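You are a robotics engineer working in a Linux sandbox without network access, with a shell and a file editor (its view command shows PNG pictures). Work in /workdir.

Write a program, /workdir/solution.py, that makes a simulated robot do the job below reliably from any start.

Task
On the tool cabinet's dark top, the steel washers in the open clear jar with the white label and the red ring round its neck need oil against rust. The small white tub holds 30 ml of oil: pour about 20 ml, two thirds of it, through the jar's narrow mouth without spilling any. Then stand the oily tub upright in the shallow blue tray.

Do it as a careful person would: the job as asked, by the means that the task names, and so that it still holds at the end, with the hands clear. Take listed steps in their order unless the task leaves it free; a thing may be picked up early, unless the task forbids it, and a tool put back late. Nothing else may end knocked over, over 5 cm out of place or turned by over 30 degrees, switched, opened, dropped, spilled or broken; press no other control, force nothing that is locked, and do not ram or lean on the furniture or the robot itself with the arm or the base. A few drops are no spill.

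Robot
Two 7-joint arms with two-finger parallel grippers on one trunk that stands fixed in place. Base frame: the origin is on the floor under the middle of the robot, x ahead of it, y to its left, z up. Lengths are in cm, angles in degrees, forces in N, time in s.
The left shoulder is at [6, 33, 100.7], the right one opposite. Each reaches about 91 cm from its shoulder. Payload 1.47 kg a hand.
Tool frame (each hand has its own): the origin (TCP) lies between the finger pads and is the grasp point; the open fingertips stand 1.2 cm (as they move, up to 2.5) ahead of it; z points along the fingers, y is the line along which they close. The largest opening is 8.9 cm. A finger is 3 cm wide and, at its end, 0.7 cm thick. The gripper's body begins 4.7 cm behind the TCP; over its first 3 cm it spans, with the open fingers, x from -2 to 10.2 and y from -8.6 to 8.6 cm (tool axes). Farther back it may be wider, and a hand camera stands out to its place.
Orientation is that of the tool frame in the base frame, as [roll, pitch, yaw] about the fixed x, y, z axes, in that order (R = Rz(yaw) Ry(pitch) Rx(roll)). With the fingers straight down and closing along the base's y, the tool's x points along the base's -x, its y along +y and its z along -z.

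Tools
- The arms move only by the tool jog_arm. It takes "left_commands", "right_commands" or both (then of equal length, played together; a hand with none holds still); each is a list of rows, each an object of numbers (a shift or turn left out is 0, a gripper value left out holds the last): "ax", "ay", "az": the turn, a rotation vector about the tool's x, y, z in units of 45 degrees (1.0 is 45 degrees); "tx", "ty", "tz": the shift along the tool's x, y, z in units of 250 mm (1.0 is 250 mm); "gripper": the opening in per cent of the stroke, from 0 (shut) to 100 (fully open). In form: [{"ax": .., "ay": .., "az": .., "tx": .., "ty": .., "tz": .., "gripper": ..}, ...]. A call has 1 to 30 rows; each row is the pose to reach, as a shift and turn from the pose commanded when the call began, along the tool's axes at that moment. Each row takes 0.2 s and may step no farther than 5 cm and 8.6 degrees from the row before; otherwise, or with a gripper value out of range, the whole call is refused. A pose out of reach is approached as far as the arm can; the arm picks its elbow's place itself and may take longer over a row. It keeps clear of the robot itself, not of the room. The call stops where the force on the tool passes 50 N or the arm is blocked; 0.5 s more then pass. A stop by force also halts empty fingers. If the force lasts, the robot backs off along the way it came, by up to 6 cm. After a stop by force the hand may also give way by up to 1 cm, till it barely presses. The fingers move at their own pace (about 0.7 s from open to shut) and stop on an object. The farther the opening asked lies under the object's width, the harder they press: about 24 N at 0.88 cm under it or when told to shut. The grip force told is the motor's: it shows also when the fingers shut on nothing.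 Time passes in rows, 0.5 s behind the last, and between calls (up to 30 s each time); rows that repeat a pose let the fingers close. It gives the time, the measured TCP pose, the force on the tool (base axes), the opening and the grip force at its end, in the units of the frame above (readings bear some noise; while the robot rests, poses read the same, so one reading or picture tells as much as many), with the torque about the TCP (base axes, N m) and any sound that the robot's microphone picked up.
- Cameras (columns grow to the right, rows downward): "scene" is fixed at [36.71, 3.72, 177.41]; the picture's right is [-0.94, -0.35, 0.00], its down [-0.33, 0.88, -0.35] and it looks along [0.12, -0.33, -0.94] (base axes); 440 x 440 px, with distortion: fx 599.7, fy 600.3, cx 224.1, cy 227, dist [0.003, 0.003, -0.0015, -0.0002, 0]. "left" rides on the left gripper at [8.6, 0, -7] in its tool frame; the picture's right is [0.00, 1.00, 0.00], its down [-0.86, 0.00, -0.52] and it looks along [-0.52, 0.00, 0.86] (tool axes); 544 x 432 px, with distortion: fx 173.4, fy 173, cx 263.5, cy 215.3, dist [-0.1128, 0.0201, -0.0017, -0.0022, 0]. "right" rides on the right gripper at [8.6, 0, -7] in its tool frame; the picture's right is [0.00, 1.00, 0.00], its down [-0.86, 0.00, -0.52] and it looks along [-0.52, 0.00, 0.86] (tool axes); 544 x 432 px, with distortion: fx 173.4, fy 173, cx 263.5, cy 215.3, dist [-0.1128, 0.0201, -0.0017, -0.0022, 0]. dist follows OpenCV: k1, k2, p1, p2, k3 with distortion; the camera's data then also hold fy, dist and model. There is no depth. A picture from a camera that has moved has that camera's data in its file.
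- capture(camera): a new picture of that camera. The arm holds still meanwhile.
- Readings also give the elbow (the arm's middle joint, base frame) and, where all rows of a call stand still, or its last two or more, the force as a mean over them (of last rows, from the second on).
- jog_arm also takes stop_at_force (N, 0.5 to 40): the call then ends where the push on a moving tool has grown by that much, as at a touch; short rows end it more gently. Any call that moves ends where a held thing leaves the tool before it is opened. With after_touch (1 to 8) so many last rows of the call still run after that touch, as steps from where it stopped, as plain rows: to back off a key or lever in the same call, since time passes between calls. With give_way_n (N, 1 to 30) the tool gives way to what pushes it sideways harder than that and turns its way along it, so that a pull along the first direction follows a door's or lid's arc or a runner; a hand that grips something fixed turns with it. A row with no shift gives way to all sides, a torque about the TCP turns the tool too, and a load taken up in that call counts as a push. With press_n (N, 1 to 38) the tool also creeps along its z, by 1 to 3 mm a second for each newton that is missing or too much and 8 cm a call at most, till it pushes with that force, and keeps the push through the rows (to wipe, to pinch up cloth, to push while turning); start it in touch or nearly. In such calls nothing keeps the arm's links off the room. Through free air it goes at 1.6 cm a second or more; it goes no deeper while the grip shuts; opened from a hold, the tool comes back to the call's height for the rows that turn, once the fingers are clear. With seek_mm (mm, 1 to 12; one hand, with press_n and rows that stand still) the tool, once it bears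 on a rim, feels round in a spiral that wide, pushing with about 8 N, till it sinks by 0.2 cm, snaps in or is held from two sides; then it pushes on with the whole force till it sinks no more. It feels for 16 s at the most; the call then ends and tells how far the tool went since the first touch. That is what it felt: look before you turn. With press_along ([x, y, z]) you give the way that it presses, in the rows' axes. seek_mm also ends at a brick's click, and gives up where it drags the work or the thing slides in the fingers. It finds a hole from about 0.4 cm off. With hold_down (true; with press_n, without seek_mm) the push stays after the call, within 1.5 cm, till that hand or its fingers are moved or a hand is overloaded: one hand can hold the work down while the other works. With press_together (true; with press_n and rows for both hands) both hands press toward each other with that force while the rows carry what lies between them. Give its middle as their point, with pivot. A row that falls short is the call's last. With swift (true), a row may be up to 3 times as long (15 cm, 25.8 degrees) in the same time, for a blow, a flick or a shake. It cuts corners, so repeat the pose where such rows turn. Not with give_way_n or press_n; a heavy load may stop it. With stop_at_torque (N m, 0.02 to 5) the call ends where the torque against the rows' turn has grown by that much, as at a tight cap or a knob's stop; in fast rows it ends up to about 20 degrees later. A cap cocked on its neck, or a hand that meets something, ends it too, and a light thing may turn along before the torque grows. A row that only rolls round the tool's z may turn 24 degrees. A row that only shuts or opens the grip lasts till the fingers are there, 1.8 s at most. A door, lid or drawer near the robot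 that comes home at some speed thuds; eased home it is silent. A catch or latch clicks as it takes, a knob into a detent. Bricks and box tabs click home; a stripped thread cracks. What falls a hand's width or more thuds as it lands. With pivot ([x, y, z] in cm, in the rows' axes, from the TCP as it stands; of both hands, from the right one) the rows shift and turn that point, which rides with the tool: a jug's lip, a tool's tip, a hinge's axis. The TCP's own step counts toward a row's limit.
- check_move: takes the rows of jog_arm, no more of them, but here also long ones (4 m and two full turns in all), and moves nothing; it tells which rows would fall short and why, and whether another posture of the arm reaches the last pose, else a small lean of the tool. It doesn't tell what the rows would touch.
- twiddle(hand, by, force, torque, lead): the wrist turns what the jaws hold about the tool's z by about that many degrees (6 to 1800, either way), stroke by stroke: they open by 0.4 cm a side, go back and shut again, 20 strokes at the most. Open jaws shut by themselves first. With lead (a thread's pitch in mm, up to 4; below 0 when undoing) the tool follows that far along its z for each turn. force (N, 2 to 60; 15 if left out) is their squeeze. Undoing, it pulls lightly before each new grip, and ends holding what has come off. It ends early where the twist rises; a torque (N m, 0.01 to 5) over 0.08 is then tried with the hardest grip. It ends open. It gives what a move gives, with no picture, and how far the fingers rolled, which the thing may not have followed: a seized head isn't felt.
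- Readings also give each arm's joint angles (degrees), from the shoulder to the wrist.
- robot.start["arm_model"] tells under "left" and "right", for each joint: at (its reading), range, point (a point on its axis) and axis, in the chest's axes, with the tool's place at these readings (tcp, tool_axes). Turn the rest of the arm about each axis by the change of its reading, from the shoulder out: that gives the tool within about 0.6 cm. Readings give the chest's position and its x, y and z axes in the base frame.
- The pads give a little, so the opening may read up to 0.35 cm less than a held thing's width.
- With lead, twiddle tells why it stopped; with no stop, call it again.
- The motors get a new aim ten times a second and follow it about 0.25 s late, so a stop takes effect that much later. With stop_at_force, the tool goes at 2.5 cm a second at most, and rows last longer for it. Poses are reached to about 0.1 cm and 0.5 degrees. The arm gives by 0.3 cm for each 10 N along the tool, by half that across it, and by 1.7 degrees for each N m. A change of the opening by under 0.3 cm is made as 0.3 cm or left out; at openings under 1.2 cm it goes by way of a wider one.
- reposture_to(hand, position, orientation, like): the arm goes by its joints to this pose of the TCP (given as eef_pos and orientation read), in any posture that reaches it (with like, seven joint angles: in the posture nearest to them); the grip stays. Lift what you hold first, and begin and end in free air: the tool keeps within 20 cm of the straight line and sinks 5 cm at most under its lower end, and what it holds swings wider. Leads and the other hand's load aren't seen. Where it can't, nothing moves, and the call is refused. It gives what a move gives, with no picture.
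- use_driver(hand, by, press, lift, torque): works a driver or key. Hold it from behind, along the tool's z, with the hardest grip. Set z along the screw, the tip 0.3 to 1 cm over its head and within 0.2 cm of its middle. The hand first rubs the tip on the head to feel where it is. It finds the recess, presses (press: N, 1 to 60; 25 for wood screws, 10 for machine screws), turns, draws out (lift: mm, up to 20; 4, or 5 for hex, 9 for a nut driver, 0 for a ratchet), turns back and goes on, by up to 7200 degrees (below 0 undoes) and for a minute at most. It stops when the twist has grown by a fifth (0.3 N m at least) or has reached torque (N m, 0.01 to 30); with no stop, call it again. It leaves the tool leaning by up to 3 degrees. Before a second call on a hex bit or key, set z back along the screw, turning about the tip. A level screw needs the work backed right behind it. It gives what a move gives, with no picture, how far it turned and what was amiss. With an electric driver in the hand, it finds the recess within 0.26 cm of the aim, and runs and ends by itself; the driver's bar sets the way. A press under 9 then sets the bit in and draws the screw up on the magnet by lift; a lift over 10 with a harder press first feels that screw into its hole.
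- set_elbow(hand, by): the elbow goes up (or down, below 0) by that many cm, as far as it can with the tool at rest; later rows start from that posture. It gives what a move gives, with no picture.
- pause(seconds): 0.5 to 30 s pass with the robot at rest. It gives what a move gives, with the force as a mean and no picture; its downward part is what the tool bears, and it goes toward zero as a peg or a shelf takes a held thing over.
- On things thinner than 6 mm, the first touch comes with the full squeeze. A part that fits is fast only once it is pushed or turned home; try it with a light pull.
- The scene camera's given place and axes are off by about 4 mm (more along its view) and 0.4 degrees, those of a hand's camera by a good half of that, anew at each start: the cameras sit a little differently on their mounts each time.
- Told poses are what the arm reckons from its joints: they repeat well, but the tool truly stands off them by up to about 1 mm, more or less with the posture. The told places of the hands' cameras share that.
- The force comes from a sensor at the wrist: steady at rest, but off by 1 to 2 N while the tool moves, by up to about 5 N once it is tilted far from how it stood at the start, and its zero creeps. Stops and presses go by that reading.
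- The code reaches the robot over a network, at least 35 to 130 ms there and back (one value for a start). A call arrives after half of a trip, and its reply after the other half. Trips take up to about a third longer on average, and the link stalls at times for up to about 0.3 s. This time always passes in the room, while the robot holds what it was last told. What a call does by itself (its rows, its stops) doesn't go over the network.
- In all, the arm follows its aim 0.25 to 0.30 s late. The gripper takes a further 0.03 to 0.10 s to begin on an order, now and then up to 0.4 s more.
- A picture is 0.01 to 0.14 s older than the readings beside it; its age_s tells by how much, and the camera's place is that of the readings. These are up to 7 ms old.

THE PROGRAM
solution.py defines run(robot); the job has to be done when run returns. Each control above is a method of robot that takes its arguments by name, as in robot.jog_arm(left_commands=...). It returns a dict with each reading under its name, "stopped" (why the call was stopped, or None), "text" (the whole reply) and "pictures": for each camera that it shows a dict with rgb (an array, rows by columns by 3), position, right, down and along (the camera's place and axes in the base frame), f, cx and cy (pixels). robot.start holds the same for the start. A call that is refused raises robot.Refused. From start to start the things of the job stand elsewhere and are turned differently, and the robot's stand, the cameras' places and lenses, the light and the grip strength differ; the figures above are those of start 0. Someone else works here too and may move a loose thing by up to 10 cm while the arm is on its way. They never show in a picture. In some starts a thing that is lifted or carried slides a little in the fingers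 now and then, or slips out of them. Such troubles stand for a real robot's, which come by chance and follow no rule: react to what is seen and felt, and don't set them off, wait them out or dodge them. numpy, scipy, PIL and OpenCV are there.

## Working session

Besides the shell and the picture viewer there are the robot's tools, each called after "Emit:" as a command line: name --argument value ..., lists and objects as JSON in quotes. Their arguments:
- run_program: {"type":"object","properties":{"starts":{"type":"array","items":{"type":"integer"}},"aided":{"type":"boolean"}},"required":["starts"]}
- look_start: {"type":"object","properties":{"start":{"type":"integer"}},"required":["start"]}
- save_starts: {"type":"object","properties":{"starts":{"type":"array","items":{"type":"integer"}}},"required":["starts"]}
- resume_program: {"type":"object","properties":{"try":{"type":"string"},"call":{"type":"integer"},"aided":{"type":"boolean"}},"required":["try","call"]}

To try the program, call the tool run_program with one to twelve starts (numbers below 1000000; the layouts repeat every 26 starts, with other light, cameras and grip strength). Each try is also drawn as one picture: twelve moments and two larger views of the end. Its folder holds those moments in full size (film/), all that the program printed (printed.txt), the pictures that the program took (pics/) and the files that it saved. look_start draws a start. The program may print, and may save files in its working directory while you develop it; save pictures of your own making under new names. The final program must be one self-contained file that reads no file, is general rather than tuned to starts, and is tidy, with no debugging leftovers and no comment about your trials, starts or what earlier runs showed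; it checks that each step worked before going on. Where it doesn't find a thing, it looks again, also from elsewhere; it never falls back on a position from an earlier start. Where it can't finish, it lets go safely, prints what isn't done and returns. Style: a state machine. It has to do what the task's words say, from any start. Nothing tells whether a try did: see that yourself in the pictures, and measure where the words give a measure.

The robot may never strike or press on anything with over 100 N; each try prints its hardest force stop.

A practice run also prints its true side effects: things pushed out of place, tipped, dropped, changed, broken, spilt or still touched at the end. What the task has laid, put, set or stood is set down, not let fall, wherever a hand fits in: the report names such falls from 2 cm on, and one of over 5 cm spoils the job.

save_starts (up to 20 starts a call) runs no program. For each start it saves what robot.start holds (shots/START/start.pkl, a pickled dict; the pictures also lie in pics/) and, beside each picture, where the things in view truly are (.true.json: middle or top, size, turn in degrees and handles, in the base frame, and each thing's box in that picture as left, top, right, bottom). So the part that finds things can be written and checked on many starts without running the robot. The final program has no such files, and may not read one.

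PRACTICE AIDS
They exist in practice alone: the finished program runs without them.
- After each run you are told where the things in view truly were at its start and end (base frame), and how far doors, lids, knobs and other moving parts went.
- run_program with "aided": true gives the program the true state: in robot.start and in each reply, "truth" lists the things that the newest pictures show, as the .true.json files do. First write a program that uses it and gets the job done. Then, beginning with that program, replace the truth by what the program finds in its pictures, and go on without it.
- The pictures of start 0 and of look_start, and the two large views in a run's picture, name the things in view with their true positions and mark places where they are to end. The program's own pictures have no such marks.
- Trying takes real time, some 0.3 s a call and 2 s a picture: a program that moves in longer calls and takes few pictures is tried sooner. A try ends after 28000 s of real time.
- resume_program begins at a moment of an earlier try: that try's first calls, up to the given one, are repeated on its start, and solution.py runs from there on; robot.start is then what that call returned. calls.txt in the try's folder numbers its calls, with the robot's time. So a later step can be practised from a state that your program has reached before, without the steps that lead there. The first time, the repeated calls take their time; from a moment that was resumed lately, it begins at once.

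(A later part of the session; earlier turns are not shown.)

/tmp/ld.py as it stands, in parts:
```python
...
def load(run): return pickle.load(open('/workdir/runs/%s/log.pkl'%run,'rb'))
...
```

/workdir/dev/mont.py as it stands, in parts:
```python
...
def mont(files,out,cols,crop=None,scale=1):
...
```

Emit:
run_program --starts '[132,133,134,135,136,137,138,139,140,141,142,143]'

```text
start 132: the program ran to its end; ended at 146 s after 85 calls; force stops 0; side effects: none; picture: runs/066_start132/film.png
truly, at the start (base frame, cm): tub middle [67.0, -36.1, 87.2], turned 8.0 degrees; washer jar middle [57.0, -2.3, 89.6], turned 83.0 degrees; parts tray middle [76.5, -15.1, 85.9], turned -23.0 degrees; washer middle [57.1, -1.2, 85.5], turned 83.0 degrees; washer middle [55.9, -2.7, 85.5], turned 83.0 degrees; jar lid middle [66.0, 2.0, 85.7], turned -90.0 degrees; supply amps knob middle [78.8, 8.9, 91.0], turned to -45.0 degrees (shut -45.0, open 45.0); supply volts knob middle [78.8, 15.1, 91.0], turned to -45.0 degrees (shut -45.0, open 45.0)
truly, at the end (base frame, cm): tub middle [76.6, -14.3, 87.6], turned 26.0 degrees; washer jar middle [57.0, -2.3, 89.6], turned 83.0 degrees; parts tray middle [76.4, -15.1, 85.9], turned -23.0 degrees; spray bottle trigger middle [84.1, -30.5, 107.5], turned to -0.0 degrees (shut 0.0, open 20.0); bench power supply plug middle [97.5, -7.0, 103.0], turned -90.0 degrees; spray bottle middle [85.3, -34.0, 98.5], turned -70.0 degrees; sponge middle [92.4, -22.0, 86.6]; bench power supply cord middle [94.8, -4.0, 89.4]; supply amps knob middle [78.8, 8.9, 91.0], turned to -45.0 degrees (shut -45.0, open 45.0); jar lid middle [66.0, 2.0, 85.7], turned -90.0 degrees; bench power supply middle [86.9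, 12.0, 92.3], turned -90.0 degrees; supply volts knob middle [78.8, 15.1, 91.0], turned to -45.0 degrees (shut -45.0, open 45.0); top tool cabinet drawer middle [63.8, -10.0, 75.3], slid to 0.0 (shut 0.0, open 37.5); supply power switch middle [79.7, 16.8, 87.5], turned to -14.0 degrees (shut -14.0, open 14.0); second tool cabinet drawer middle [63.8, -10.0, 64.4], slid to 0.0 (shut 0.0, open 37.5)
truly, parts that move: supply amps knob turns from -45 (shut) to 45 (open) degrees: -45 at the start, -45 to -45 on the way, -45 at the end; supply volts knob turns from -45 (shut) to 45 (open) degrees: -45 at the start, -45 to -45 on the way, -45 at the end; spray bottle trigger turns from 0 (shut) to 20 (open) degrees: -0 at the start, -0 to -0 on the way, -0 at the end; top tool cabinet drawer slides from 0 (shut) to 375 (open) mm: 0 at the start, 0 to 0 on the way, 0 at the end; supply power switch turns from -14 (shut) to 14 (open) degrees: -14 at the start, -14 to -14 on the way, -14 at the end; second tool cabinet drawer slides from 0 (shut) to 375 (open) mm: 0 at the start, 0 to 0 on the way, 0 at the end; third tool cabinet drawer slides from 0 (shut) to 375 (open) mm: 0 at the start, 0 to 0 on the way, 0 at the end
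Done: about 20 ml of 30 ml are poured into the jar.
Done: the tub stands in the tray.

start 133: the program ran to its end; ended at 91 s after 55 calls; force stops 0; side effects: none; picture: runs/066_start133/film.png
truly, at the start (base frame, cm): tub middle [61.6, -25.4, 87.2], turned -6.0 degrees; washer jar middle [57.8, -13.2, 89.6], turned 172.0 degrees; parts tray middle [76.4, -16.6, 85.9], turned -178.0 degrees
truly, at the end (base frame, cm): tub middle [76.4, -16.0, 87.6], turned -20.0 degrees; washer jar middle [57.8, -13.2, 89.6], turned 172.0 degrees; parts tray middle [76.4, -16.6, 85.9], turned -178.0 degrees; spray bottle trigger middle [80.8, -26.9, 107.5], turned to -0.0 degrees (shut 0.0, open 20.0); spray bottle middle [82.0, -30.4, 98.5], turned -70.0 degrees; bench power supply plug middle [97.5, -7.0, 103.0], turned -90.0 degrees; sponge middle [89.0, -18.4, 86.6]; bench power supply cord middle [94.8, -4.0, 89.4]; jar lid middle [66.0, 2.0, 85.7], turned -90.0 degrees; supply amps knob middle [78.8, 8.9, 91.0], turned to -45.0 degrees (shut -45.0, open 45.0); bench power supply middle [86.9, 12.0, 92.3], turned -90.0 degrees; top tool cabinet drawer middle [63.8, -10.0, 75.3], slid to 0.0 (shut 0.0, open 37.5); supply volts knob middle [78.8, 15.1, 91.0], turned to -45.0 degrees (shut -45.0, open 45.0); supply power switch middle [79.7, 16.8, 87.5], turned to -14.0 degrees (shut -14.0, open 14.0); second tool cabinet drawer middle [63.8, -10.0, 64.4], slid to 0.0 (shut 0.0, open 37.5)
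truly, parts that move: top tool cabinet drawer slides from 0 (shut) to 375 (open) mm: 0 at the start, 0 to 0 on the way, 0 at the end; supply amps knob turns from -45 (shut) to 45 (open) degrees: -45 at the start, -45 to -45 on the way, -45 at the end; spray bottle trigger turns from 0 (shut) to 20 (open) degrees: -0 at the start, -0 to -0 on the way, -0 at the end; supply volts knob turns from -45 (shut) to 45 (open) degrees: -45 at the start, -45 to -45 on the way, -45 at the end; supply power switch turns from -14 (shut) to 14 (open) degrees: -14 at the start, -14 to -14 on the way, -14 at the end; second tool cabinet drawer slides from 0 (shut) to 375 (open) mm: 0 at the start, 0 to 0 on the way, 0 at the end; third tool cabinet drawer slides from 0 (shut) to 375 (open) mm: 0 at the start, 0 to 0 on the way, 0 at the end
Done: about 19 ml of 30 ml are poured into the jar.
Done: the tub stands in the tray.

start 134: the program ran to its end; ended at 90 s after 54 calls; force stops 0; side effects: none; picture: runs/066_start134/film.png
truly, at the start (base frame, cm): tub middle [67.5, -35.5, 87.2], turned 93.0 degrees; washer jar middle [61.0, -7.5, 89.6], turned 101.0 degrees; parts tray middle [74.2, -14.5, 85.9], turned -5.0 degrees; spray bottle trigger middle [79.6, -30.5, 107.5], turned to -0.0 degrees (shut 0.0, open 20.0)
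truly, at the end (base frame, cm): tub middle [74.2, -14.4, 87.6], turned 160.0 degrees; washer jar middle [61.0, -7.5, 89.6], turned 101.0 degrees; parts tray middle [74.2, -14.5, 85.9], turned -5.0 degrees; spray bottle trigger middle [79.6, -30.5, 107.5], turned to -0.0 degrees (shut 0.0, open 20.0); spray bottle middle [80.8, -34.0, 98.5], turned -70.0 degrees; sponge middle [87.8, -22.0, 86.6]; jar lid middle [71.0, 2.0, 85.7], turned -90.0 degrees; bench power supply plug middle [102.5, -7.0, 103.0], turned -90.0 degrees; supply amps knob middle [83.8, 8.9, 91.0], turned to -45.0 degrees (shut -45.0, open 45.0); top tool cabinet drawer middle [68.8, -10.0, 75.3], slid to 0.0 (shut 0.0, open 37.5); bench power supply cord middle [99.8, -4.0, 89.4]; supply volts knob middle [83.8, 15.1, 91.0], turned to -45.0 degrees (shut -45.0, open 45.0); bench power supply middle [91.9, 12.0, 92.3], turned -90.0 degrees; supply power switch middle [84.7, 16.8, 87.5], turned to -14.0 degrees (shut -14.0, open 14.0); second tool cabinet drawer middle [68.8, -10.0, 64.4], slid to 0.0 (shut 0.0, open 37.5)
truly, parts that move: spray bottle trigger turns from 0 (shut) to 20 (open) degrees: -0 at the start, -0 to -0 on the way, -0 at the end; top tool cabinet drawer slides from 0 (shut) to 375 (open) mm: 0 at the start, 0 to 0 on the way, 0 at the end; supply amps knob turns from -45 (shut) to 45 (open) degrees: -45 at the start, -45 to -45 on the way, -45 at the end; supply volts knob turns from -45 (shut) to 45 (open) degrees: -45 at the start, -45 to -45 on the way, -45 at the end; second tool cabinet drawer slides from 0 (shut) to 375 (open) mm: 0 at the start, 0 to 0 on the way, 0 at the end; third tool cabinet drawer slides from 0 (shut) to 375 (open) mm: 0 at the start, 0 to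 0 on the way, 0 at the end; supply power switch turns from -14 (shut) to 14 (open) degrees: -14 at the start, -14 to -14 on the way, -14 at the end
Done: about 20 ml of 30 ml are poured into the jar.
Done: the tub stands in the tray.

start 135: the program ran to its end; ended at 88 s after 54 calls; force stops 0; side effects: none; picture: runs/066_start135/film.png
truly, at the start (base frame, cm): tub middle [64.0, -36.0, 87.2], turned 18.0 degrees; washer jar middle [60.3, -20.4, 89.6], turned 16.0 degrees; parts tray middle [77.6, -25.3, 85.9], turned 1.0 degrees
truly, at the end (base frame, cm): tub middle [77.5, -25.6, 87.6], turned 27.0 degrees; washer jar middle [60.3, -20.4, 89.6], turned 16.0 degrees; parts tray middle [77.6, -25.3, 85.9], turned 1.0 degrees; spray bottle trigger middle [81.9, -35.5, 107.5], turned to -0.0 degrees (shut 0.0, open 20.0); spray bottle middle [83.1, -39.0, 98.5], turned -70.0 degrees; sponge middle [90.1, -27.0, 86.6]; bench power supply plug middle [102.5, -12.0, 103.0], turned -90.0 degrees; jar lid middle [71.0, -3.0, 85.7], turned -90.0 degrees; bench power supply cord middle [99.8, -9.0, 89.4]; top tool cabinet drawer middle [68.8, -15.0, 75.3], slid to 0.0 (shut 0.0, open 37.5); supply amps knob middle [83.8, 3.9, 91.0], turned to -45.0 degrees (shut -45.0, open 45.0); bench power supply middle [91.9, 7.0, 92.3], turned -90.0 degrees; supply volts knob middle [83.8, 10.1, 91.0], turned to -45.0 degrees (shut -45.0, open 45.0); supply power switch middle [84.7, 11.8, 87.5], turned to -14.0 degrees (shut -14.0, open 14.0); second tool cabinet drawer middle [68.8, -15.0, 64.4], slid to 0.0 (shut 0.0, open 37.5)
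truly, parts that move: spray bottle trigger turns from 0 (shut) to 20 (open) degrees: -0 at the start, -0 to -0 on the way, -0 at the end; top tool cabinet drawer slides from 0 (shut) to 375 (open) mm: 0 at the start, 0 to 0 on the way, 0 at the end; supply amps knob turns from -45 (shut) to 45 (open) degrees: -45 at the start, -45 to -45 on the way, -45 at the end; supply volts knob turns from -45 (shut) to 45 (open) degrees: -45 at the start, -45 to -45 on the way, -45 at the end; supply power switch turns from -14 (shut) to 14 (open) degrees: -14 at the start, -14 to -14 on the way, -14 at the end; second tool cabinet drawer slides from 0 (shut) to 375 (open) mm: 0 at the start, 0 to 0 on the way, 0 at the end; third tool cabinet drawer slides from 0 (shut) to 375 (open) mm: 0 at the start, 0 to 0 on the way, 0 at the end
Done: about 20 ml of 30 ml are poured into the jar.
Done: the tub stands in the tray.

start 136: the program ran to its end; ended at 91 s after 54 calls; force stops 0; side effects: none; picture: runs/066_start136/film.png
truly, at the start (base frame, cm): tub middle [55.7, -43.0, 87.2], turned -141.0 degrees; washer jar middle [55.5, -17.9, 89.6], turned 143.0 degrees; parts tray middle [70.1, -18.5, 85.9], turned 52.0 degrees
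truly, at the end (base frame, cm): tub middle [70.1, -18.4, 87.6], turned -63.0 degrees; washer jar middle [55.5, -17.9, 89.6], turned 143.0 degrees; parts tray middle [70.1, -18.5, 85.9], turned 52.0 degrees; spray bottle middle [76.7, -39.0, 98.5], turned -70.0 degrees; sponge middle [83.8, -27.0, 86.6]; jar lid middle [66.0, -3.0, 85.7], turned -90.0 degrees; bench power supply plug middle [97.5, -12.0, 103.0], turned -90.0 degrees; supply amps knob middle [78.8, 3.9, 91.0], turned to -45.0 degrees (shut -45.0, open 45.0); bench power supply cord middle [94.8, -9.0, 89.4]; top tool cabinet drawer middle [63.8, -15.0, 75.3], slid to 0.0 (shut 0.0, open 37.5); supply volts knob middle [78.8, 10.1, 91.0], turned to -45.0 degrees (shut -45.0, open 45.0); bench power supply middle [86.9, 7.0, 92.3], turned -90.0 degrees; supply power switch middle [79.7, 11.8, 87.5], turned to -14.0 degrees (shut -14.0, open 14.0); second tool cabinet drawer middle [63.8, -15.0, 64.4], slid to 0.0 (shut 0.0, open 37.5)
truly, parts that move: spray bottle trigger turns from 0 (shut) to 20 (open) degrees: -0 at the start, -0 to -0 on the way, -0 at the end; top tool cabinet drawer slides from 0 (shut) to 375 (open) mm: 0 at the start, 0 to 0 on the way, 0 at the end; supply amps knob turns from -45 (shut) to 45 (open) degrees: -45 at the start, -45 to -45 on the way, -45 at the end; supply volts knob turns from -45 (shut) to 45 (open) degrees: -45 at the start, -45 to -45 on the way, -45 at the end; supply power switch turns from -14 (shut) to 14 (open) degrees: -14 at the start, -14 to -14 on the way, -14 at the end; second tool cabinet drawer slides from 0 (shut) to 375 (open) mm: 0 at the start, 0 to 0 on the way, 0 at the end; third tool cabinet drawer slides from 0 (shut) to 375 (open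) mm: 0 at the start, 0 to 0 on the way, 0 at the end
Done: about 21 ml of 29 ml are poured into the jar.
Done: the tub stands in the tray.

start 137: the program ran to its end; ended at 87 s after 54 calls; force stops 0; side effects: none; picture: runs/066_start137/film.png
truly, at the start (base frame, cm): tub middle [61.7, -22.9, 87.2], turned -108.0 degrees; washer jar middle [62.2, -12.2, 89.6], turned -160.0 degrees; parts tray middle [74.6, -22.1, 85.9], turned -103.0 degrees
truly, at the end (base frame, cm): tub middle [74.6, -22.2, 87.6], turned -78.0 degrees; washer jar middle [62.2, -12.2, 89.6], turned -160.0 degrees; parts tray middle [74.6, -22.1, 85.9], turned -103.0 degrees; spray bottle trigger middle [80.7, -35.5, 107.5], turned to -0.0 degrees (shut 0.0, open 20.0); spray bottle middle [81.9, -39.0, 98.5], turned -70.0 degrees; sponge middle [88.9, -27.0, 86.6]; jar lid middle [71.0, -3.0, 85.7], turned -90.0 degrees; bench power supply plug middle [102.5, -12.0, 103.0], turned -90.0 degrees; supply amps knob middle [83.8, 3.9, 91.0], turned to -45.0 degrees (shut -45.0, open 45.0); top tool cabinet drawer middle [68.8, -15.0, 75.3], slid to 0.0 (shut 0.0, open 37.5); bench power supply cord middle [99.8, -9.0, 89.4]; supply volts knob middle [83.8, 10.1, 91.0], turned to -45.0 degrees (shut -45.0, open 45.0); bench power supply middle [91.9, 7.0, 92.3], turned -90.0 degrees; supply power switch middle [84.7, 11.8, 87.5], turned to -14.0 degrees (shut -14.0, open 14.0); second tool cabinet drawer middle [68.8, -15.0, 64.4], slid to 0.0 (shut 0.0, open 37.5)
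truly, parts that move: top tool cabinet drawer slides from 0 (shut) to 375 (open) mm: 0 at the start, 0 to 0 on the way, 0 at the end; spray bottle trigger turns from 0 (shut) to 20 (open) degrees: -0 at the start, -0 to -0 on the way, -0 at the end; supply amps knob turns from -45 (shut) to 45 (open) degrees: -45 at the start, -45 to -45 on the way, -45 at the end; supply volts knob turns from -45 (shut) to 45 (open) degrees: -45 at the start, -45 to -45 on the way, -45 at the end; supply power switch turns from -14 (shut) to 14 (open) degrees: -14 at the start, -14 to -14 on the way, -14 at the end; second tool cabinet drawer slides from 0 (shut) to 375 (open) mm: 0 at the start, 0 to 0 on the way, 0 at the end; third tool cabinet drawer slides from 0 (shut) to 375 (open) mm: 0 at the start, 0 to 0 on the way, 0 at the end
Done: about 18 ml of 30 ml are poured into the jar.
Done: the tub stands in the tray.

start 138: the program ran to its end; ended at 89 s after 54 calls; force stops 0; side effects: none; picture: runs/066_start138/film.png
truly, at the start (base frame, cm): tub middle [52.3, -29.3, 87.2], turned 16.0 degrees; washer jar middle [52.6, -3.4, 89.6], turned -90.0 degrees; parts tray middle [65.8, -16.9, 85.9], turned -98.0 degrees; washer middle [51.6, -2.8, 85.5], turned -90.0 degrees; washer middle [52.6, -4.6, 85.5], turned -90.0 degrees; washer middle [53.6, -2.8, 85.5], turned -90.0 degrees; spray bottle trigger middle [69.0, -30.5, 107.5], turned to -0.0 degrees (shut 0.0, open 20.0)
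truly, at the end (base frame, cm): tub middle [65.8, -16.9, 87.6], turned -17.0 degrees; washer jar middle [52.6, -3.4, 89.6], turned -90.0 degrees; parts tray middle [65.8, -16.9, 85.9], turned -98.0 degrees; spray bottle trigger middle [69.0, -30.5, 107.5], turned to -0.0 degrees (shut 0.0, open 20.0); spray bottle middle [70.2, -34.0, 98.5], turned -70.0 degrees; sponge middle [77.2, -22.0, 86.6]; jar lid middle [61.0, 2.0, 85.7], turned -90.0 degrees; bench power supply plug middle [92.5, -7.0, 103.0], turned -90.0 degrees; supply amps knob middle [73.8, 8.9, 91.0], turned to -45.0 degrees (shut -45.0, open 45.0); bench power supply cord middle [89.8, -4.0, 89.4]; top tool cabinet drawer middle [58.8, -10.0, 75.3], slid to 0.0 (shut 0.0, open 37.5); bench power supply middle [81.9, 12.0, 92.3], turned -90.0 degrees; supply volts knob middle [73.8, 15.1, 91.0], turned to -45.0 degrees (shut -45.0, open 45.0); supply power switch middle [74.7, 16.8, 87.5], turned to -14.0 degrees (shut -14.0, open 14.0); second tool cabinet drawer middle [58.8, -10.0, 64.4], slid to 0.0 (shut 0.0, open 37.5)
truly, parts that move: spray bottle trigger turns from 0 (shut) to 20 (open) degrees: -0 at the start, -0 to -0 on the way, -0 at the end; top tool cabinet drawer slides from 0 (shut) to 375 (open) mm: 0 at the start, 0 to 0 on the way, 0 at the end; supply amps knob turns from -45 (shut) to 45 (open) degrees: -45 at the start, -45 to -45 on the way, -45 at the end; supply volts knob turns from -45 (shut) to 45 (open) degrees: -45 at the start, -45 to -45 on the way, -45 at the end; supply power switch turns from -14 (shut) to 14 (open) degrees: -14 at the start, -14 to -14 on the way, -14 at the end; second tool cabinet drawer slides from 0 (shut) to 375 (open) mm: 0 at the start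, 0 to 0 on the way, 0 at the end; third tool cabinet drawer slides from 0 (shut) to 375 (open) mm: 0 at the start, 0 to 0 on the way, 0 at the end
Done: about 20 ml of 29 ml are poured into the jar.
Done: the tub stands in the tray.

start 139: the program ran to its end; ended at 90 s after 54 calls; force stops 0; side effects: none; picture: runs/066_start139/film.png
truly, at the start (base frame, cm): tub middle [66.9, -37.8, 87.2], turned -24.0 degrees; washer jar middle [66.7, -27.8, 89.6], turned 108.0 degrees; parts tray middle [65.4, -12.8, 85.9], turned -112.0 degrees; spray bottle trigger middle [80.8, -25.3, 107.5], turned to -0.0 degrees (shut 0.0, open 20.0)
truly, at the end (base frame, cm): tub middle [65.5, -11.8, 87.6], turned -67.0 degrees; washer jar middle [66.7, -27.8, 89.6], turned 108.0 degrees; parts tray middle [65.4, -12.8, 85.9], turned -112.0 degrees; spray bottle trigger middle [80.8, -25.3, 107.5], turned to -0.0 degrees (shut 0.0, open 20.0); jar lid middle [66.0, 2.0, 85.7], turned -90.0 degrees; spray bottle middle [82.0, -28.8, 98.5], turned -70.0 degrees; supply amps knob middle [78.8, 8.9, 91.0], turned to -45.0 degrees (shut -45.0, open 45.0); top tool cabinet drawer middle [63.8, -10.0, 75.3], slid to 0.0 (shut 0.0, open 37.5); sponge middle [89.0, -16.7, 86.6]; bench power supply plug middle [97.5, -7.0, 103.0], turned -90.0 degrees; supply volts knob middle [78.8, 15.1, 91.0], turned to -45.0 degrees (shut -45.0, open 45.0); bench power supply cord middle [94.8, -4.0, 89.4]; bench power supply middle [86.9, 12.0, 92.3], turned -90.0 degrees; supply power switch middle [79.7, 16.8, 87.5], turned to -14.0 degrees (shut -14.0, open 14.0); second tool cabinet drawer middle [63.8, -10.0, 64.4], slid to 0.0 (shut 0.0, open 37.5)
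truly, parts that move: spray bottle trigger turns from 0 (shut) to 20 (open) degrees: -0 at the start, -0 to -0 on the way, -0 at the end; top tool cabinet drawer slides from 0 (shut) to 375 (open) mm: 0 at the start, 0 to 0 on the way, 0 at the end; supply amps knob turns from -45 (shut) to 45 (open) degrees: -45 at the start, -45 to -45 on the way, -45 at the end; supply volts knob turns from -45 (shut) to 45 (open) degrees: -45 at the start, -45 to -45 on the way, -45 at the end; supply power switch turns from -14 (shut) to 14 (open) degrees: -14 at the start, -14 to -14 on the way, -14 at the end; second tool cabinet drawer slides from 0 (shut) to 375 (open) mm: 0 at the start, 0 to 0 on the way, 0 at the end; third tool cabinet drawer slides from 0 (shut) to 375 (open) mm: 0 at the start, 0 to 0 on the way, 0 at the end
Done: about 20 ml of 29 ml are poured into the jar.
Done: the tub stands in the tray.

start 140: the program ran to its end; ended at 89 s after 54 calls; force stops 0; side effects: none; picture: runs/066_start140/film.png
truly, at the start (base frame, cm): tub middle [50.1, -22.6, 87.2], turned 19.0 degrees; washer jar middle [63.1, -18.0, 89.6], turned -19.0 degrees; parts tray middle [75.7, -6.3, 85.9], turned 94.0 degrees; jar lid middle [61.0, 2.0, 85.7], turned -90.0 degrees
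truly, at the end (base frame, cm): tub middle [76.0, -6.5, 87.6], turned 1.0 degrees; washer jar middle [63.1, -18.0, 89.6], turned -19.0 degrees; parts tray middle [75.7, -6.3, 85.9], turned 94.0 degrees; bench power supply plug middle [92.5, -7.0, 103.0], turned -90.0 degrees; supply amps knob middle [73.8, 8.9, 91.0], turned to -45.0 degrees (shut -45.0, open 45.0); bench power supply cord middle [89.8, -4.0, 89.4]; bench power supply middle [81.9, 12.0, 92.3], turned -90.0 degrees; spray bottle trigger middle [79.8, -30.5, 107.5], turned to -0.0 degrees (shut 0.0, open 20.0); supply volts knob middle [73.8, 15.1, 91.0], turned to -45.0 degrees (shut -45.0, open 45.0); jar lid middle [61.0, 2.0, 85.7], turned -90.0 degrees; sponge middle [87.6, -21.9, 86.6]; supply power switch middle [74.7, 16.8, 87.5], turned to -14.0 degrees (shut -14.0, open 14.0); spray bottle middle [81.0, -34.0, 98.5], turned -70.0 degrees; top tool cabinet drawer middle [58.8, -10.0, 75.3], slid to 0.0 (shut 0.0, open 37.5)
truly, parts that move: spray bottle trigger turns from 0 (shut) to 20 (open) degrees: -0 at the start, -0 to -0 on the way, -0 at the end; top tool cabinet drawer slides from 0 (shut) to 375 (open) mm: 0 at the start, 0 to 0 on the way, 0 at the end; supply amps knob turns from -45 (shut) to 45 (open) degrees: -45 at the start, -45 to -45 on the way, -45 at the end; supply volts knob turns from -45 (shut) to 45 (open) degrees: -45 at the start, -45 to -45 on the way, -45 at the end; supply power switch turns from -14 (shut) to 14 (open) degrees: -14 at the start, -14 to -14 on the way, -14 at the end; second tool cabinet drawer slides from 0 (shut) to 375 (open) mm: 0 at the start, 0 to 0 on the way, 0 at the end; third tool cabinet drawer slides from 0 (shut) to 375 (open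) mm: 0 at the start, 0 to 0 on the way, 0 at the end
Done: about 20 ml of 29 ml are poured into the jar.
Done: the tub stands in the tray.

start 141: the program ran to its end; ended at 94 s after 57 calls; force stops 0; side effects: none; picture: runs/066_start141/film.png
truly, at the start (base frame, cm): tub middle [61.1, -41.2, 87.2], turned 169.0 degrees; washer jar middle [52.5, -14.1, 89.6], turned -6.0 degrees; parts tray middle [69.6, -17.5, 85.9], turned 105.0 degrees; washer middle [52.0, -13.0, 85.5], turned -6.0 degrees; jar lid middle [61.0, -3.0, 85.7], turned -90.0 degrees; supply amps knob middle [73.8, 3.9, 91.0], turned to -45.0 degrees (shut -45.0, open 45.0); supply volts knob middle [73.8, 10.1, 91.0], turned to -45.0 degrees (shut -45.0, open 45.0); spray bottle trigger middle [79.9, -35.5, 107.5], turned to -0.0 degrees (shut 0.0, open 20.0)
truly, at the end (base frame, cm): tub middle [69.6, -17.5, 87.6], turned -175.0 degrees; washer jar middle [52.5, -14.1, 89.6], turned -6.0 degrees; parts tray middle [69.6, -17.5, 85.9], turned 105.0 degrees; spray bottle trigger middle [79.9, -35.5, 107.5], turned to -0.0 degrees (shut 0.0, open 20.0); bench power supply plug middle [92.5, -12.0, 103.0], turned -90.0 degrees; jar lid middle [61.0, -3.0, 85.7], turned -90.0 degrees; supply amps knob middle [73.8, 3.9, 91.0], turned to -45.0 degrees (shut -45.0, open 45.0); spray bottle middle [81.1, -39.0, 98.5], turned -70.0 degrees; sponge middle [86.3, -27.1, 86.6]; bench power supply cord middle [89.8, -9.0, 89.4]; bench power supply middle [81.9, 7.0, 92.3], turned -90.0 degrees; supply volts knob middle [73.8, 10.1, 91.0], turned to -45.0 degrees (shut -45.0, open 45.0); top tool cabinet drawer middle [58.8, -15.0, 75.3], slid to 0.0 (shut 0.0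, open 37.5); supply power switch middle [74.7, 11.8, 87.5], turned to -14.0 degrees (shut -14.0, open 14.0); second tool cabinet drawer middle [58.8, -15.0, 64.4], slid to 0.0 (shut 0.0, open 37.5)
truly, parts that move: supply amps knob turns from -45 (shut) to 45 (open) degrees: -45 at the start, -45 to -45 on the way, -45 at the end; supply volts knob turns from -45 (shut) to 45 (open) degrees: -45 at the start, -45 to -45 on the way, -45 at the end; spray bottle trigger turns from 0 (shut) to 20 (open) degrees: -0 at the start, -0 to -0 on the way, -0 at the end; top tool cabinet drawer slides from 0 (shut) to 375 (open) mm: 0 at the start, 0 to 0 on the way, 0 at the end; supply power switch turns from -14 (shut) to 14 (open) degrees: -14 at the start, -14 to -14 on the way, -14 at the end; second tool cabinet drawer slides from 0 (shut) to 375 (open) mm: 0 at the start, 0 to 0 on the way, 0 at the end; third tool cabinet drawer slides from 0 (shut) to 375 (open) mm: 0 at the start, 0 to 0 on the way, 0 at the end
Done: about 20 ml of 28 ml are poured into the jar.
Done: the tub stands in the tray.

start 142: the program ran to its end; ended at 87 s after 54 calls; force stops 0; side effects: none; picture: runs/066_start142/film.png
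truly, at the start (base frame, cm): tub middle [61.4, -36.6, 87.2], turned 106.0 degrees; washer jar middle [71.6, -16.2, 89.6], turned 76.0 degrees; parts tray middle [83.9, -10.2, 85.9], turned 104.0 degrees; jar lid middle [66.0, 2.0, 85.7], turned -90.0 degrees
truly, at the end (base frame, cm): tub middle [83.9, -10.8, 87.6], turned 128.0 degrees; washer jar middle [71.6, -16.2, 89.6], turned 76.0 degrees; parts tray middle [83.9, -10.2, 85.9], turned 104.0 degrees; bench power supply plug middle [97.5, -7.0, 103.0], turned -90.0 degrees; bench power supply cord middle [94.8, -4.0, 89.4]; sponge middle [89.0, -24.7, 86.6]; supply amps knob middle [78.8, 8.9, 91.0], turned to -45.0 degrees (shut -45.0, open 45.0); bench power supply middle [86.9, 12.0, 92.3], turned -90.0 degrees; spray bottle middle [82.0, -36.7, 98.5], turned -70.0 degrees; jar lid middle [66.0, 2.0, 85.7], turned -90.0 degrees; supply volts knob middle [78.8, 15.1, 91.0], turned to -45.0 degrees (shut -45.0, open 45.0); supply power switch middle [79.7, 16.8, 87.5], turned to -14.0 degrees (shut -14.0, open 14.0); top tool cabinet drawer middle [63.8, -10.0, 75.3], slid to 0.0 (shut 0.0, open 37.5)
truly, parts that move: top tool cabinet drawer slides from 0 (shut) to 375 (open) mm: 0 at the start, 0 to 0 on the way, 0 at the end; supply amps knob turns from -45 (shut) to 45 (open) degrees: -45 at the start, -45 to -45 on the way, -45 at the end; spray bottle trigger turns from 0 (shut) to 20 (open) degrees: -0 at the start, -0 to -0 on the way, -0 at the end; supply volts knob turns from -45 (shut) to 45 (open) degrees: -45 at the start, -45 to -45 on the way, -45 at the end; supply power switch turns from -14 (shut) to 14 (open) degrees: -14 at the start, -14 to -14 on the way, -14 at the end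; second tool cabinet drawer slides from 0 (shut) to 375 (open) mm: 0 at the start, 0 to 0 on the way, 0 at the end; third tool cabinet drawer slides from 0 (shut) to 375 (open) mm: 0 at the start, 0 to 0 on the way, 0 at the end
Done: about 18 ml of 29 ml are poured into the jar.
Done: the tub stands in the tray.

start 143: the program ran to its end; ended at 94 s after 59 calls; force stops 0; side effects: none; picture: runs/066_start143/film.png
truly, at the start (base frame, cm): tub middle [69.1, -30.2, 87.2], turned -106.0 degrees; washer jar middle [65.2, -19.6, 89.6], turned 22.0 degrees; parts tray middle [81.9, -13.4, 85.9], turned 90.0 degrees
truly, at the end (base frame, cm): tub middle [82.0, -13.2, 87.6], turned -117.0 degrees; washer jar middle [65.2, -19.6, 89.6], turned 22.0 degrees; parts tray middle [81.9, -13.4, 85.9], turned 90.0 degrees; bench power supply plug middle [97.5, -7.0, 103.0], turned -90.0 degrees; spray bottle trigger middle [85.1, -30.5, 107.5], turned to -0.0 degrees (shut 0.0, open 20.0); bench power supply cord middle [94.8, -4.0, 89.4]; sponge middle [91.4, -23.5, 86.6]; spray bottle middle [86.3, -34.0, 98.5], turned -70.0 degrees; supply amps knob middle [78.8, 8.9, 91.0], turned to -45.0 degrees (shut -45.0, open 45.0); bench power supply middle [86.9, 12.0, 92.3], turned -90.0 degrees; jar lid middle [66.0, 2.0, 85.7], turned -90.0 degrees; supply volts knob middle [78.8, 15.1, 91.0], turned to -45.0 degrees (shut -45.0, open 45.0); top tool cabinet drawer middle [63.8, -10.0, 75.3], slid to 0.0 (shut 0.0, open 37.5)
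truly, parts that move: spray bottle trigger turns from 0 (shut) to 20 (open) degrees: -0 at the start, -0 to -0 on the way, -0 at the end; top tool cabinet drawer slides from 0 (shut) to 375 (open) mm: 0 at the start, 0 to 0 on the way, 0 at the end; supply amps knob turns from -45 (shut) to 45 (open) degrees: -45 at the start, -45 to -45 on the way, -45 at the end; supply volts knob turns from -45 (shut) to 45 (open) degrees: -45 at the start, -45 to -45 on the way, -45 at the end; supply power switch turns from -14 (shut) to 14 (open) degrees: -14 at the start, -14 to -14 on the way, -14 at the end; second tool cabinet drawer slides from 0 (shut) to 375 (open) mm: 0 at the start, 0 to 0 on the way, 0 at the end; third tool cabinet drawer slides from 0 (shut) to 375 (open) mm: 0 at the start, 0 to 0 on the way, 0 at the end
Done: about 18 ml of 30 ml are poured into the jar.
Done: the tub stands in the tray.
```

```bash
cd /workdir/runs; cut -c1-70 066_start132/calls.txt | sed -n 14,86p | awk '{printf "%s | ", $0} END{print ""}' | sed 's/  */ /g; s/jog_arm/j/g; s/capture/c/g; s/pause/p/g; s/ s / /g' | cut -c1-3500; ls 066_start132/pics | grep png | tr '\n' ' '; ls 065_start121/pics | grep png | tr '\n' ' '; cat /workdir/dev/mont.py | head -30
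```

```text
14 19.7 c | 15 20.1 c | 16 24.4 j | 17 24.4 c | 18 24.8 c | 19 27.5 j | 20 27.5 c | 21 28.8 j | 22 32.0 j | 23 33.6 p | 24 33.7 c | 25 35.0 j | 26 39.5 j | 27 41.1 j | 28 45.2 j | 29 46.2 j | 30 49.0 j | 31 49.1 c | 32 49.5 c | 33 51.2 j | 34 52.2 j | 35 52.3 c | 36 52.6 c | 37 57.0 j | 38 57.2 c | 39 57.5 c | 40 60.2 j | 41 60.3 c | 42 61.8 j | 43 64.8 j | 44 66.3 p | 45 66.4 c | 46 66.7 c | 47 66.9 c | 48 73.0 j | 49 74.6 p | 50 74.6 c | 51 81.5 j | 52 82.5 j | 53 84.6 p | 54 84.7 c | 55 88.7 j | 56 92.2 p | 57 95.2 j | 58 96.2 j | 59 98.3 p | 60 98.4 c | 61 99.6 j | 62 101.7 p | 63 101.8 c | 64 106.0 j | 65 109.6 p | 66 112.9 j | 67 113.9 j | 68 116.0 p | 69 116.1 c | 70 122.1 j | 71 122.2 c | 72 122.4 c | 73 127.1 j | 74 128.1 j | 75 128.2 c | 76 132.5 j | 77 132.6 c | 78 133.9 j | 79 135.5 j | 80 140.3 j | 81 141.3 j | 82 144.3 j | 83 144.4 c | 84 144.8 c | 85 146.3 j | 
000_left.png 000_right.png 000_scene.png 004_scene.png 006_right.png 008_right.png 011_right.png 017_scene.png 018_right.png 020_scene.png 021_right.png 023_right.png 028_right.png 037_scene.png 038_right.png 041_scene.png 042_right.png 044_scene.png 045_right.png 047_right.png 052_right.png 053_scene.png 054_right.png 058_right.png 063_right.png 071_right.png 075_right.png 083_right.png 086_scene.png 087_right.png 090_right.png 093_right.png 100_scene.png 101_right.png 000_left.png 000_right.png 000_scene.png 004_scene.png 006_right.png 008_right.png 011_right.png 017_scene.png 018_right.png 020_scene.png 021_right.png 023_right.png 028_right.png 029_scene.png 030_right.png 035_right.png 039_right.png 047_right.png 051_right.png 059_right.png 063_scene.png 064_right.png 067_right.png 070_right.png 077_scene.png 078_right.png import sys
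from PIL import Image
def mont(files,out,cols,crop=None,scale=1):
    ims=[Image.open(f).convert('RGB') if isinstance(f,str) else Image.fromarray(f) for f in files]
    if crop: ims=[i.crop(crop) for i in ims]
    if scale!=1: ims=[i.resize((int(i.width*scale),int(i.height*scale)),Image.BICUBIC) for i in ims]
    w=max(i.width for i in ims);h=max(i.height for i in ims)
    o=Image.new('RGB',(w*cols,h*((len(ims)+cols-1)//cols)))
    for k,i in enumerate(ims): o.paste(i,(w*(k%cols),h*(k//cols)))
    o.save(out)
```

View /workdir/runs/066_start132/film.png

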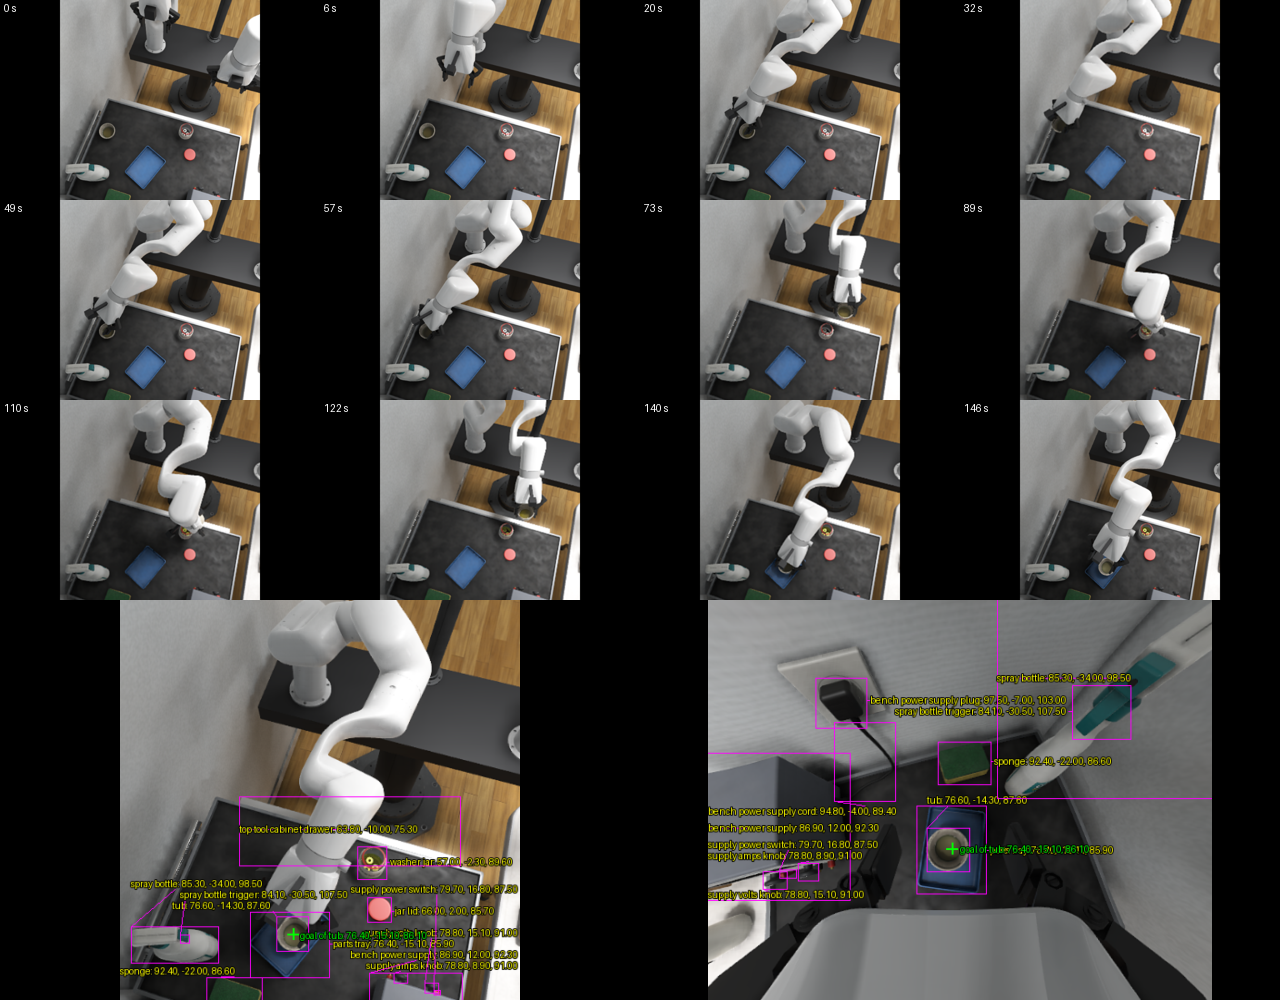

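```bash
cd /workdir/runs; ls 066_start136/pics 066_start137/pics | grep right.png | tr '\n' ' '; python - <<'EOF'
import sys, glob, json, numpy as np
sys.path.insert(0,'/workdir/dev')
from mont import mont
from PIL import Image, ImageDraw
def tilted(d):
    out=[]
    for f in sorted(glob.glob(d+'/pics/*right.png'))[1:]:
        j=json.load(open(f[:-3]+'json'))
        al=np.array(j['along']); 
        if j['position'][2]>100 and 0.22<np.hypot(*al[:2])<0.45 and j['position'][2]<116: out.append((f,j['position'][2],np.degrees(np.arccos(-al[2]))))
    return out
ims=[]
for d,ns in (('066_start132',['023','028','063','071','083']),('065_start121',['023','028','039','047','059']),('066_start136',['023','028','038','046']),('066_start137',['023','028','038','046'])):
    fs=sorted(glob.glob(d+'/pics/*right.png'))
    row=[]
    for n in ns:
        f=min(fs,key=lambda f:abs(int(f.split('/')[-1][:3])-int(n)))
        im=Image.open(f).convert('RGB').crop((184,150,344,330)).resize((272,306),Image.BICUBIC); ImageDraw.Draw(im).text((3,3),d[-3:]+' '+f.split('/')[-1],fill='yellow'); row.append(np.asarray(im))
    while len(row)<5: row.append(np.zeros_like(row[0]))
    ims+=row
mont(ims,'/tmp/a.png',5)
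EOF
```

```text
000_right.png 006_right.png 008_right.png 011_right.png 018_right.png 021_right.png 023_right.png 028_right.png 030_right.png 034_right.png 038_right.png 046_right.png 050_right.png 053_right.png 056_right.png 064_right.png 000_right.png 006_right.png 008_right.png 011_right.png 018_right.png 021_right.png 023_right.png 028_right.png 030_right.png 034_right.png 038_right.png 046_right.png 050_right.png 053_right.png 056_right.png 064_right.png 
```

View /tmp/a.png

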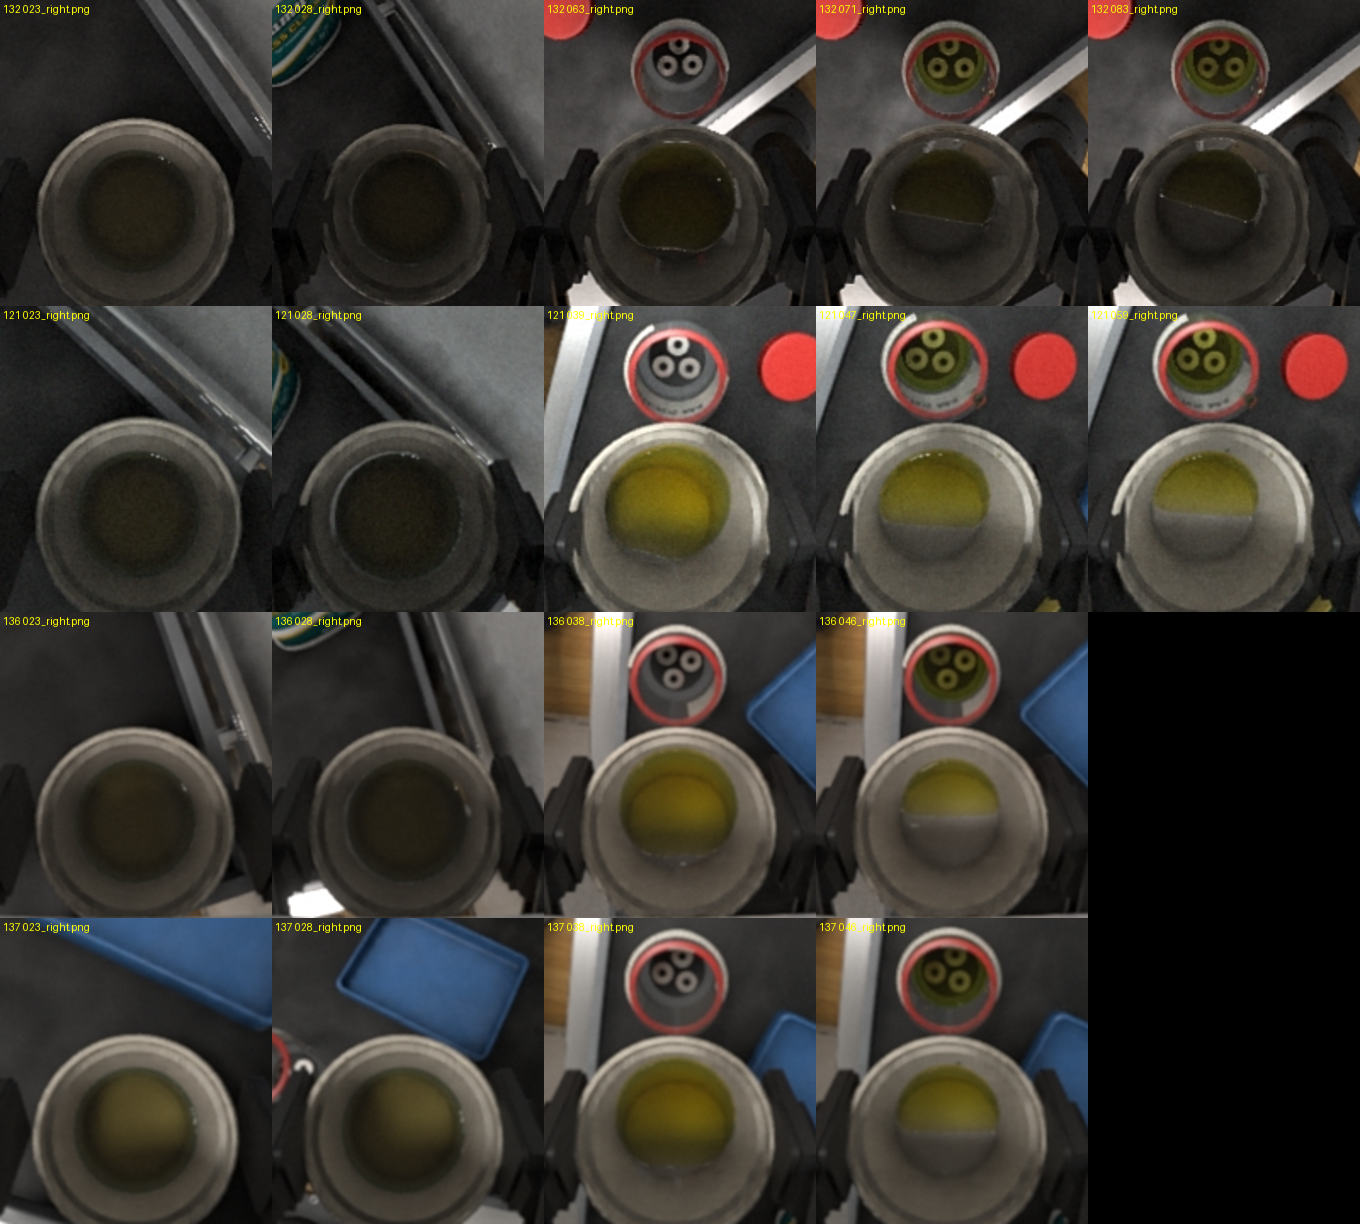

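```bash
cd /workdir/runs; cat > /tmp/jars.py <<'EOF'
import sys, glob, json, numpy as np
sys.path.insert(0,'/workdir/dev')
from mont import mont
from PIL import Image, ImageDraw
ims=[]
for pat in sys.argv[1:]:
  for d in sorted(glob.glob('/workdir/runs/'+pat+'_*')):
    fs=sorted(glob.glob(d+'/pics/*right.png'))
    nums=[int(f.split('/')[-1][:3]) for f in fs]
    k=[i for i in range(1,len(fs)) if nums[i]-nums[i-1]>=8 and i<len(fs)-1]
    f=fs[k[-1]] if k else fs[-5]
    im=Image.open(f).convert('RGB').crop((222,148,306,232)).resize((224,224),Image.BICUBIC); ImageDraw.Draw(im).text((3,3),d.split('/')[-1]+' '+f.split('/')[-1][:3],fill='yellow'); ims.append(np.asarray(im))
mont(ims,'/tmp/a.png',6)
EOF
python /tmp/jars.py 027 065 066
```

```text
(no output)
```

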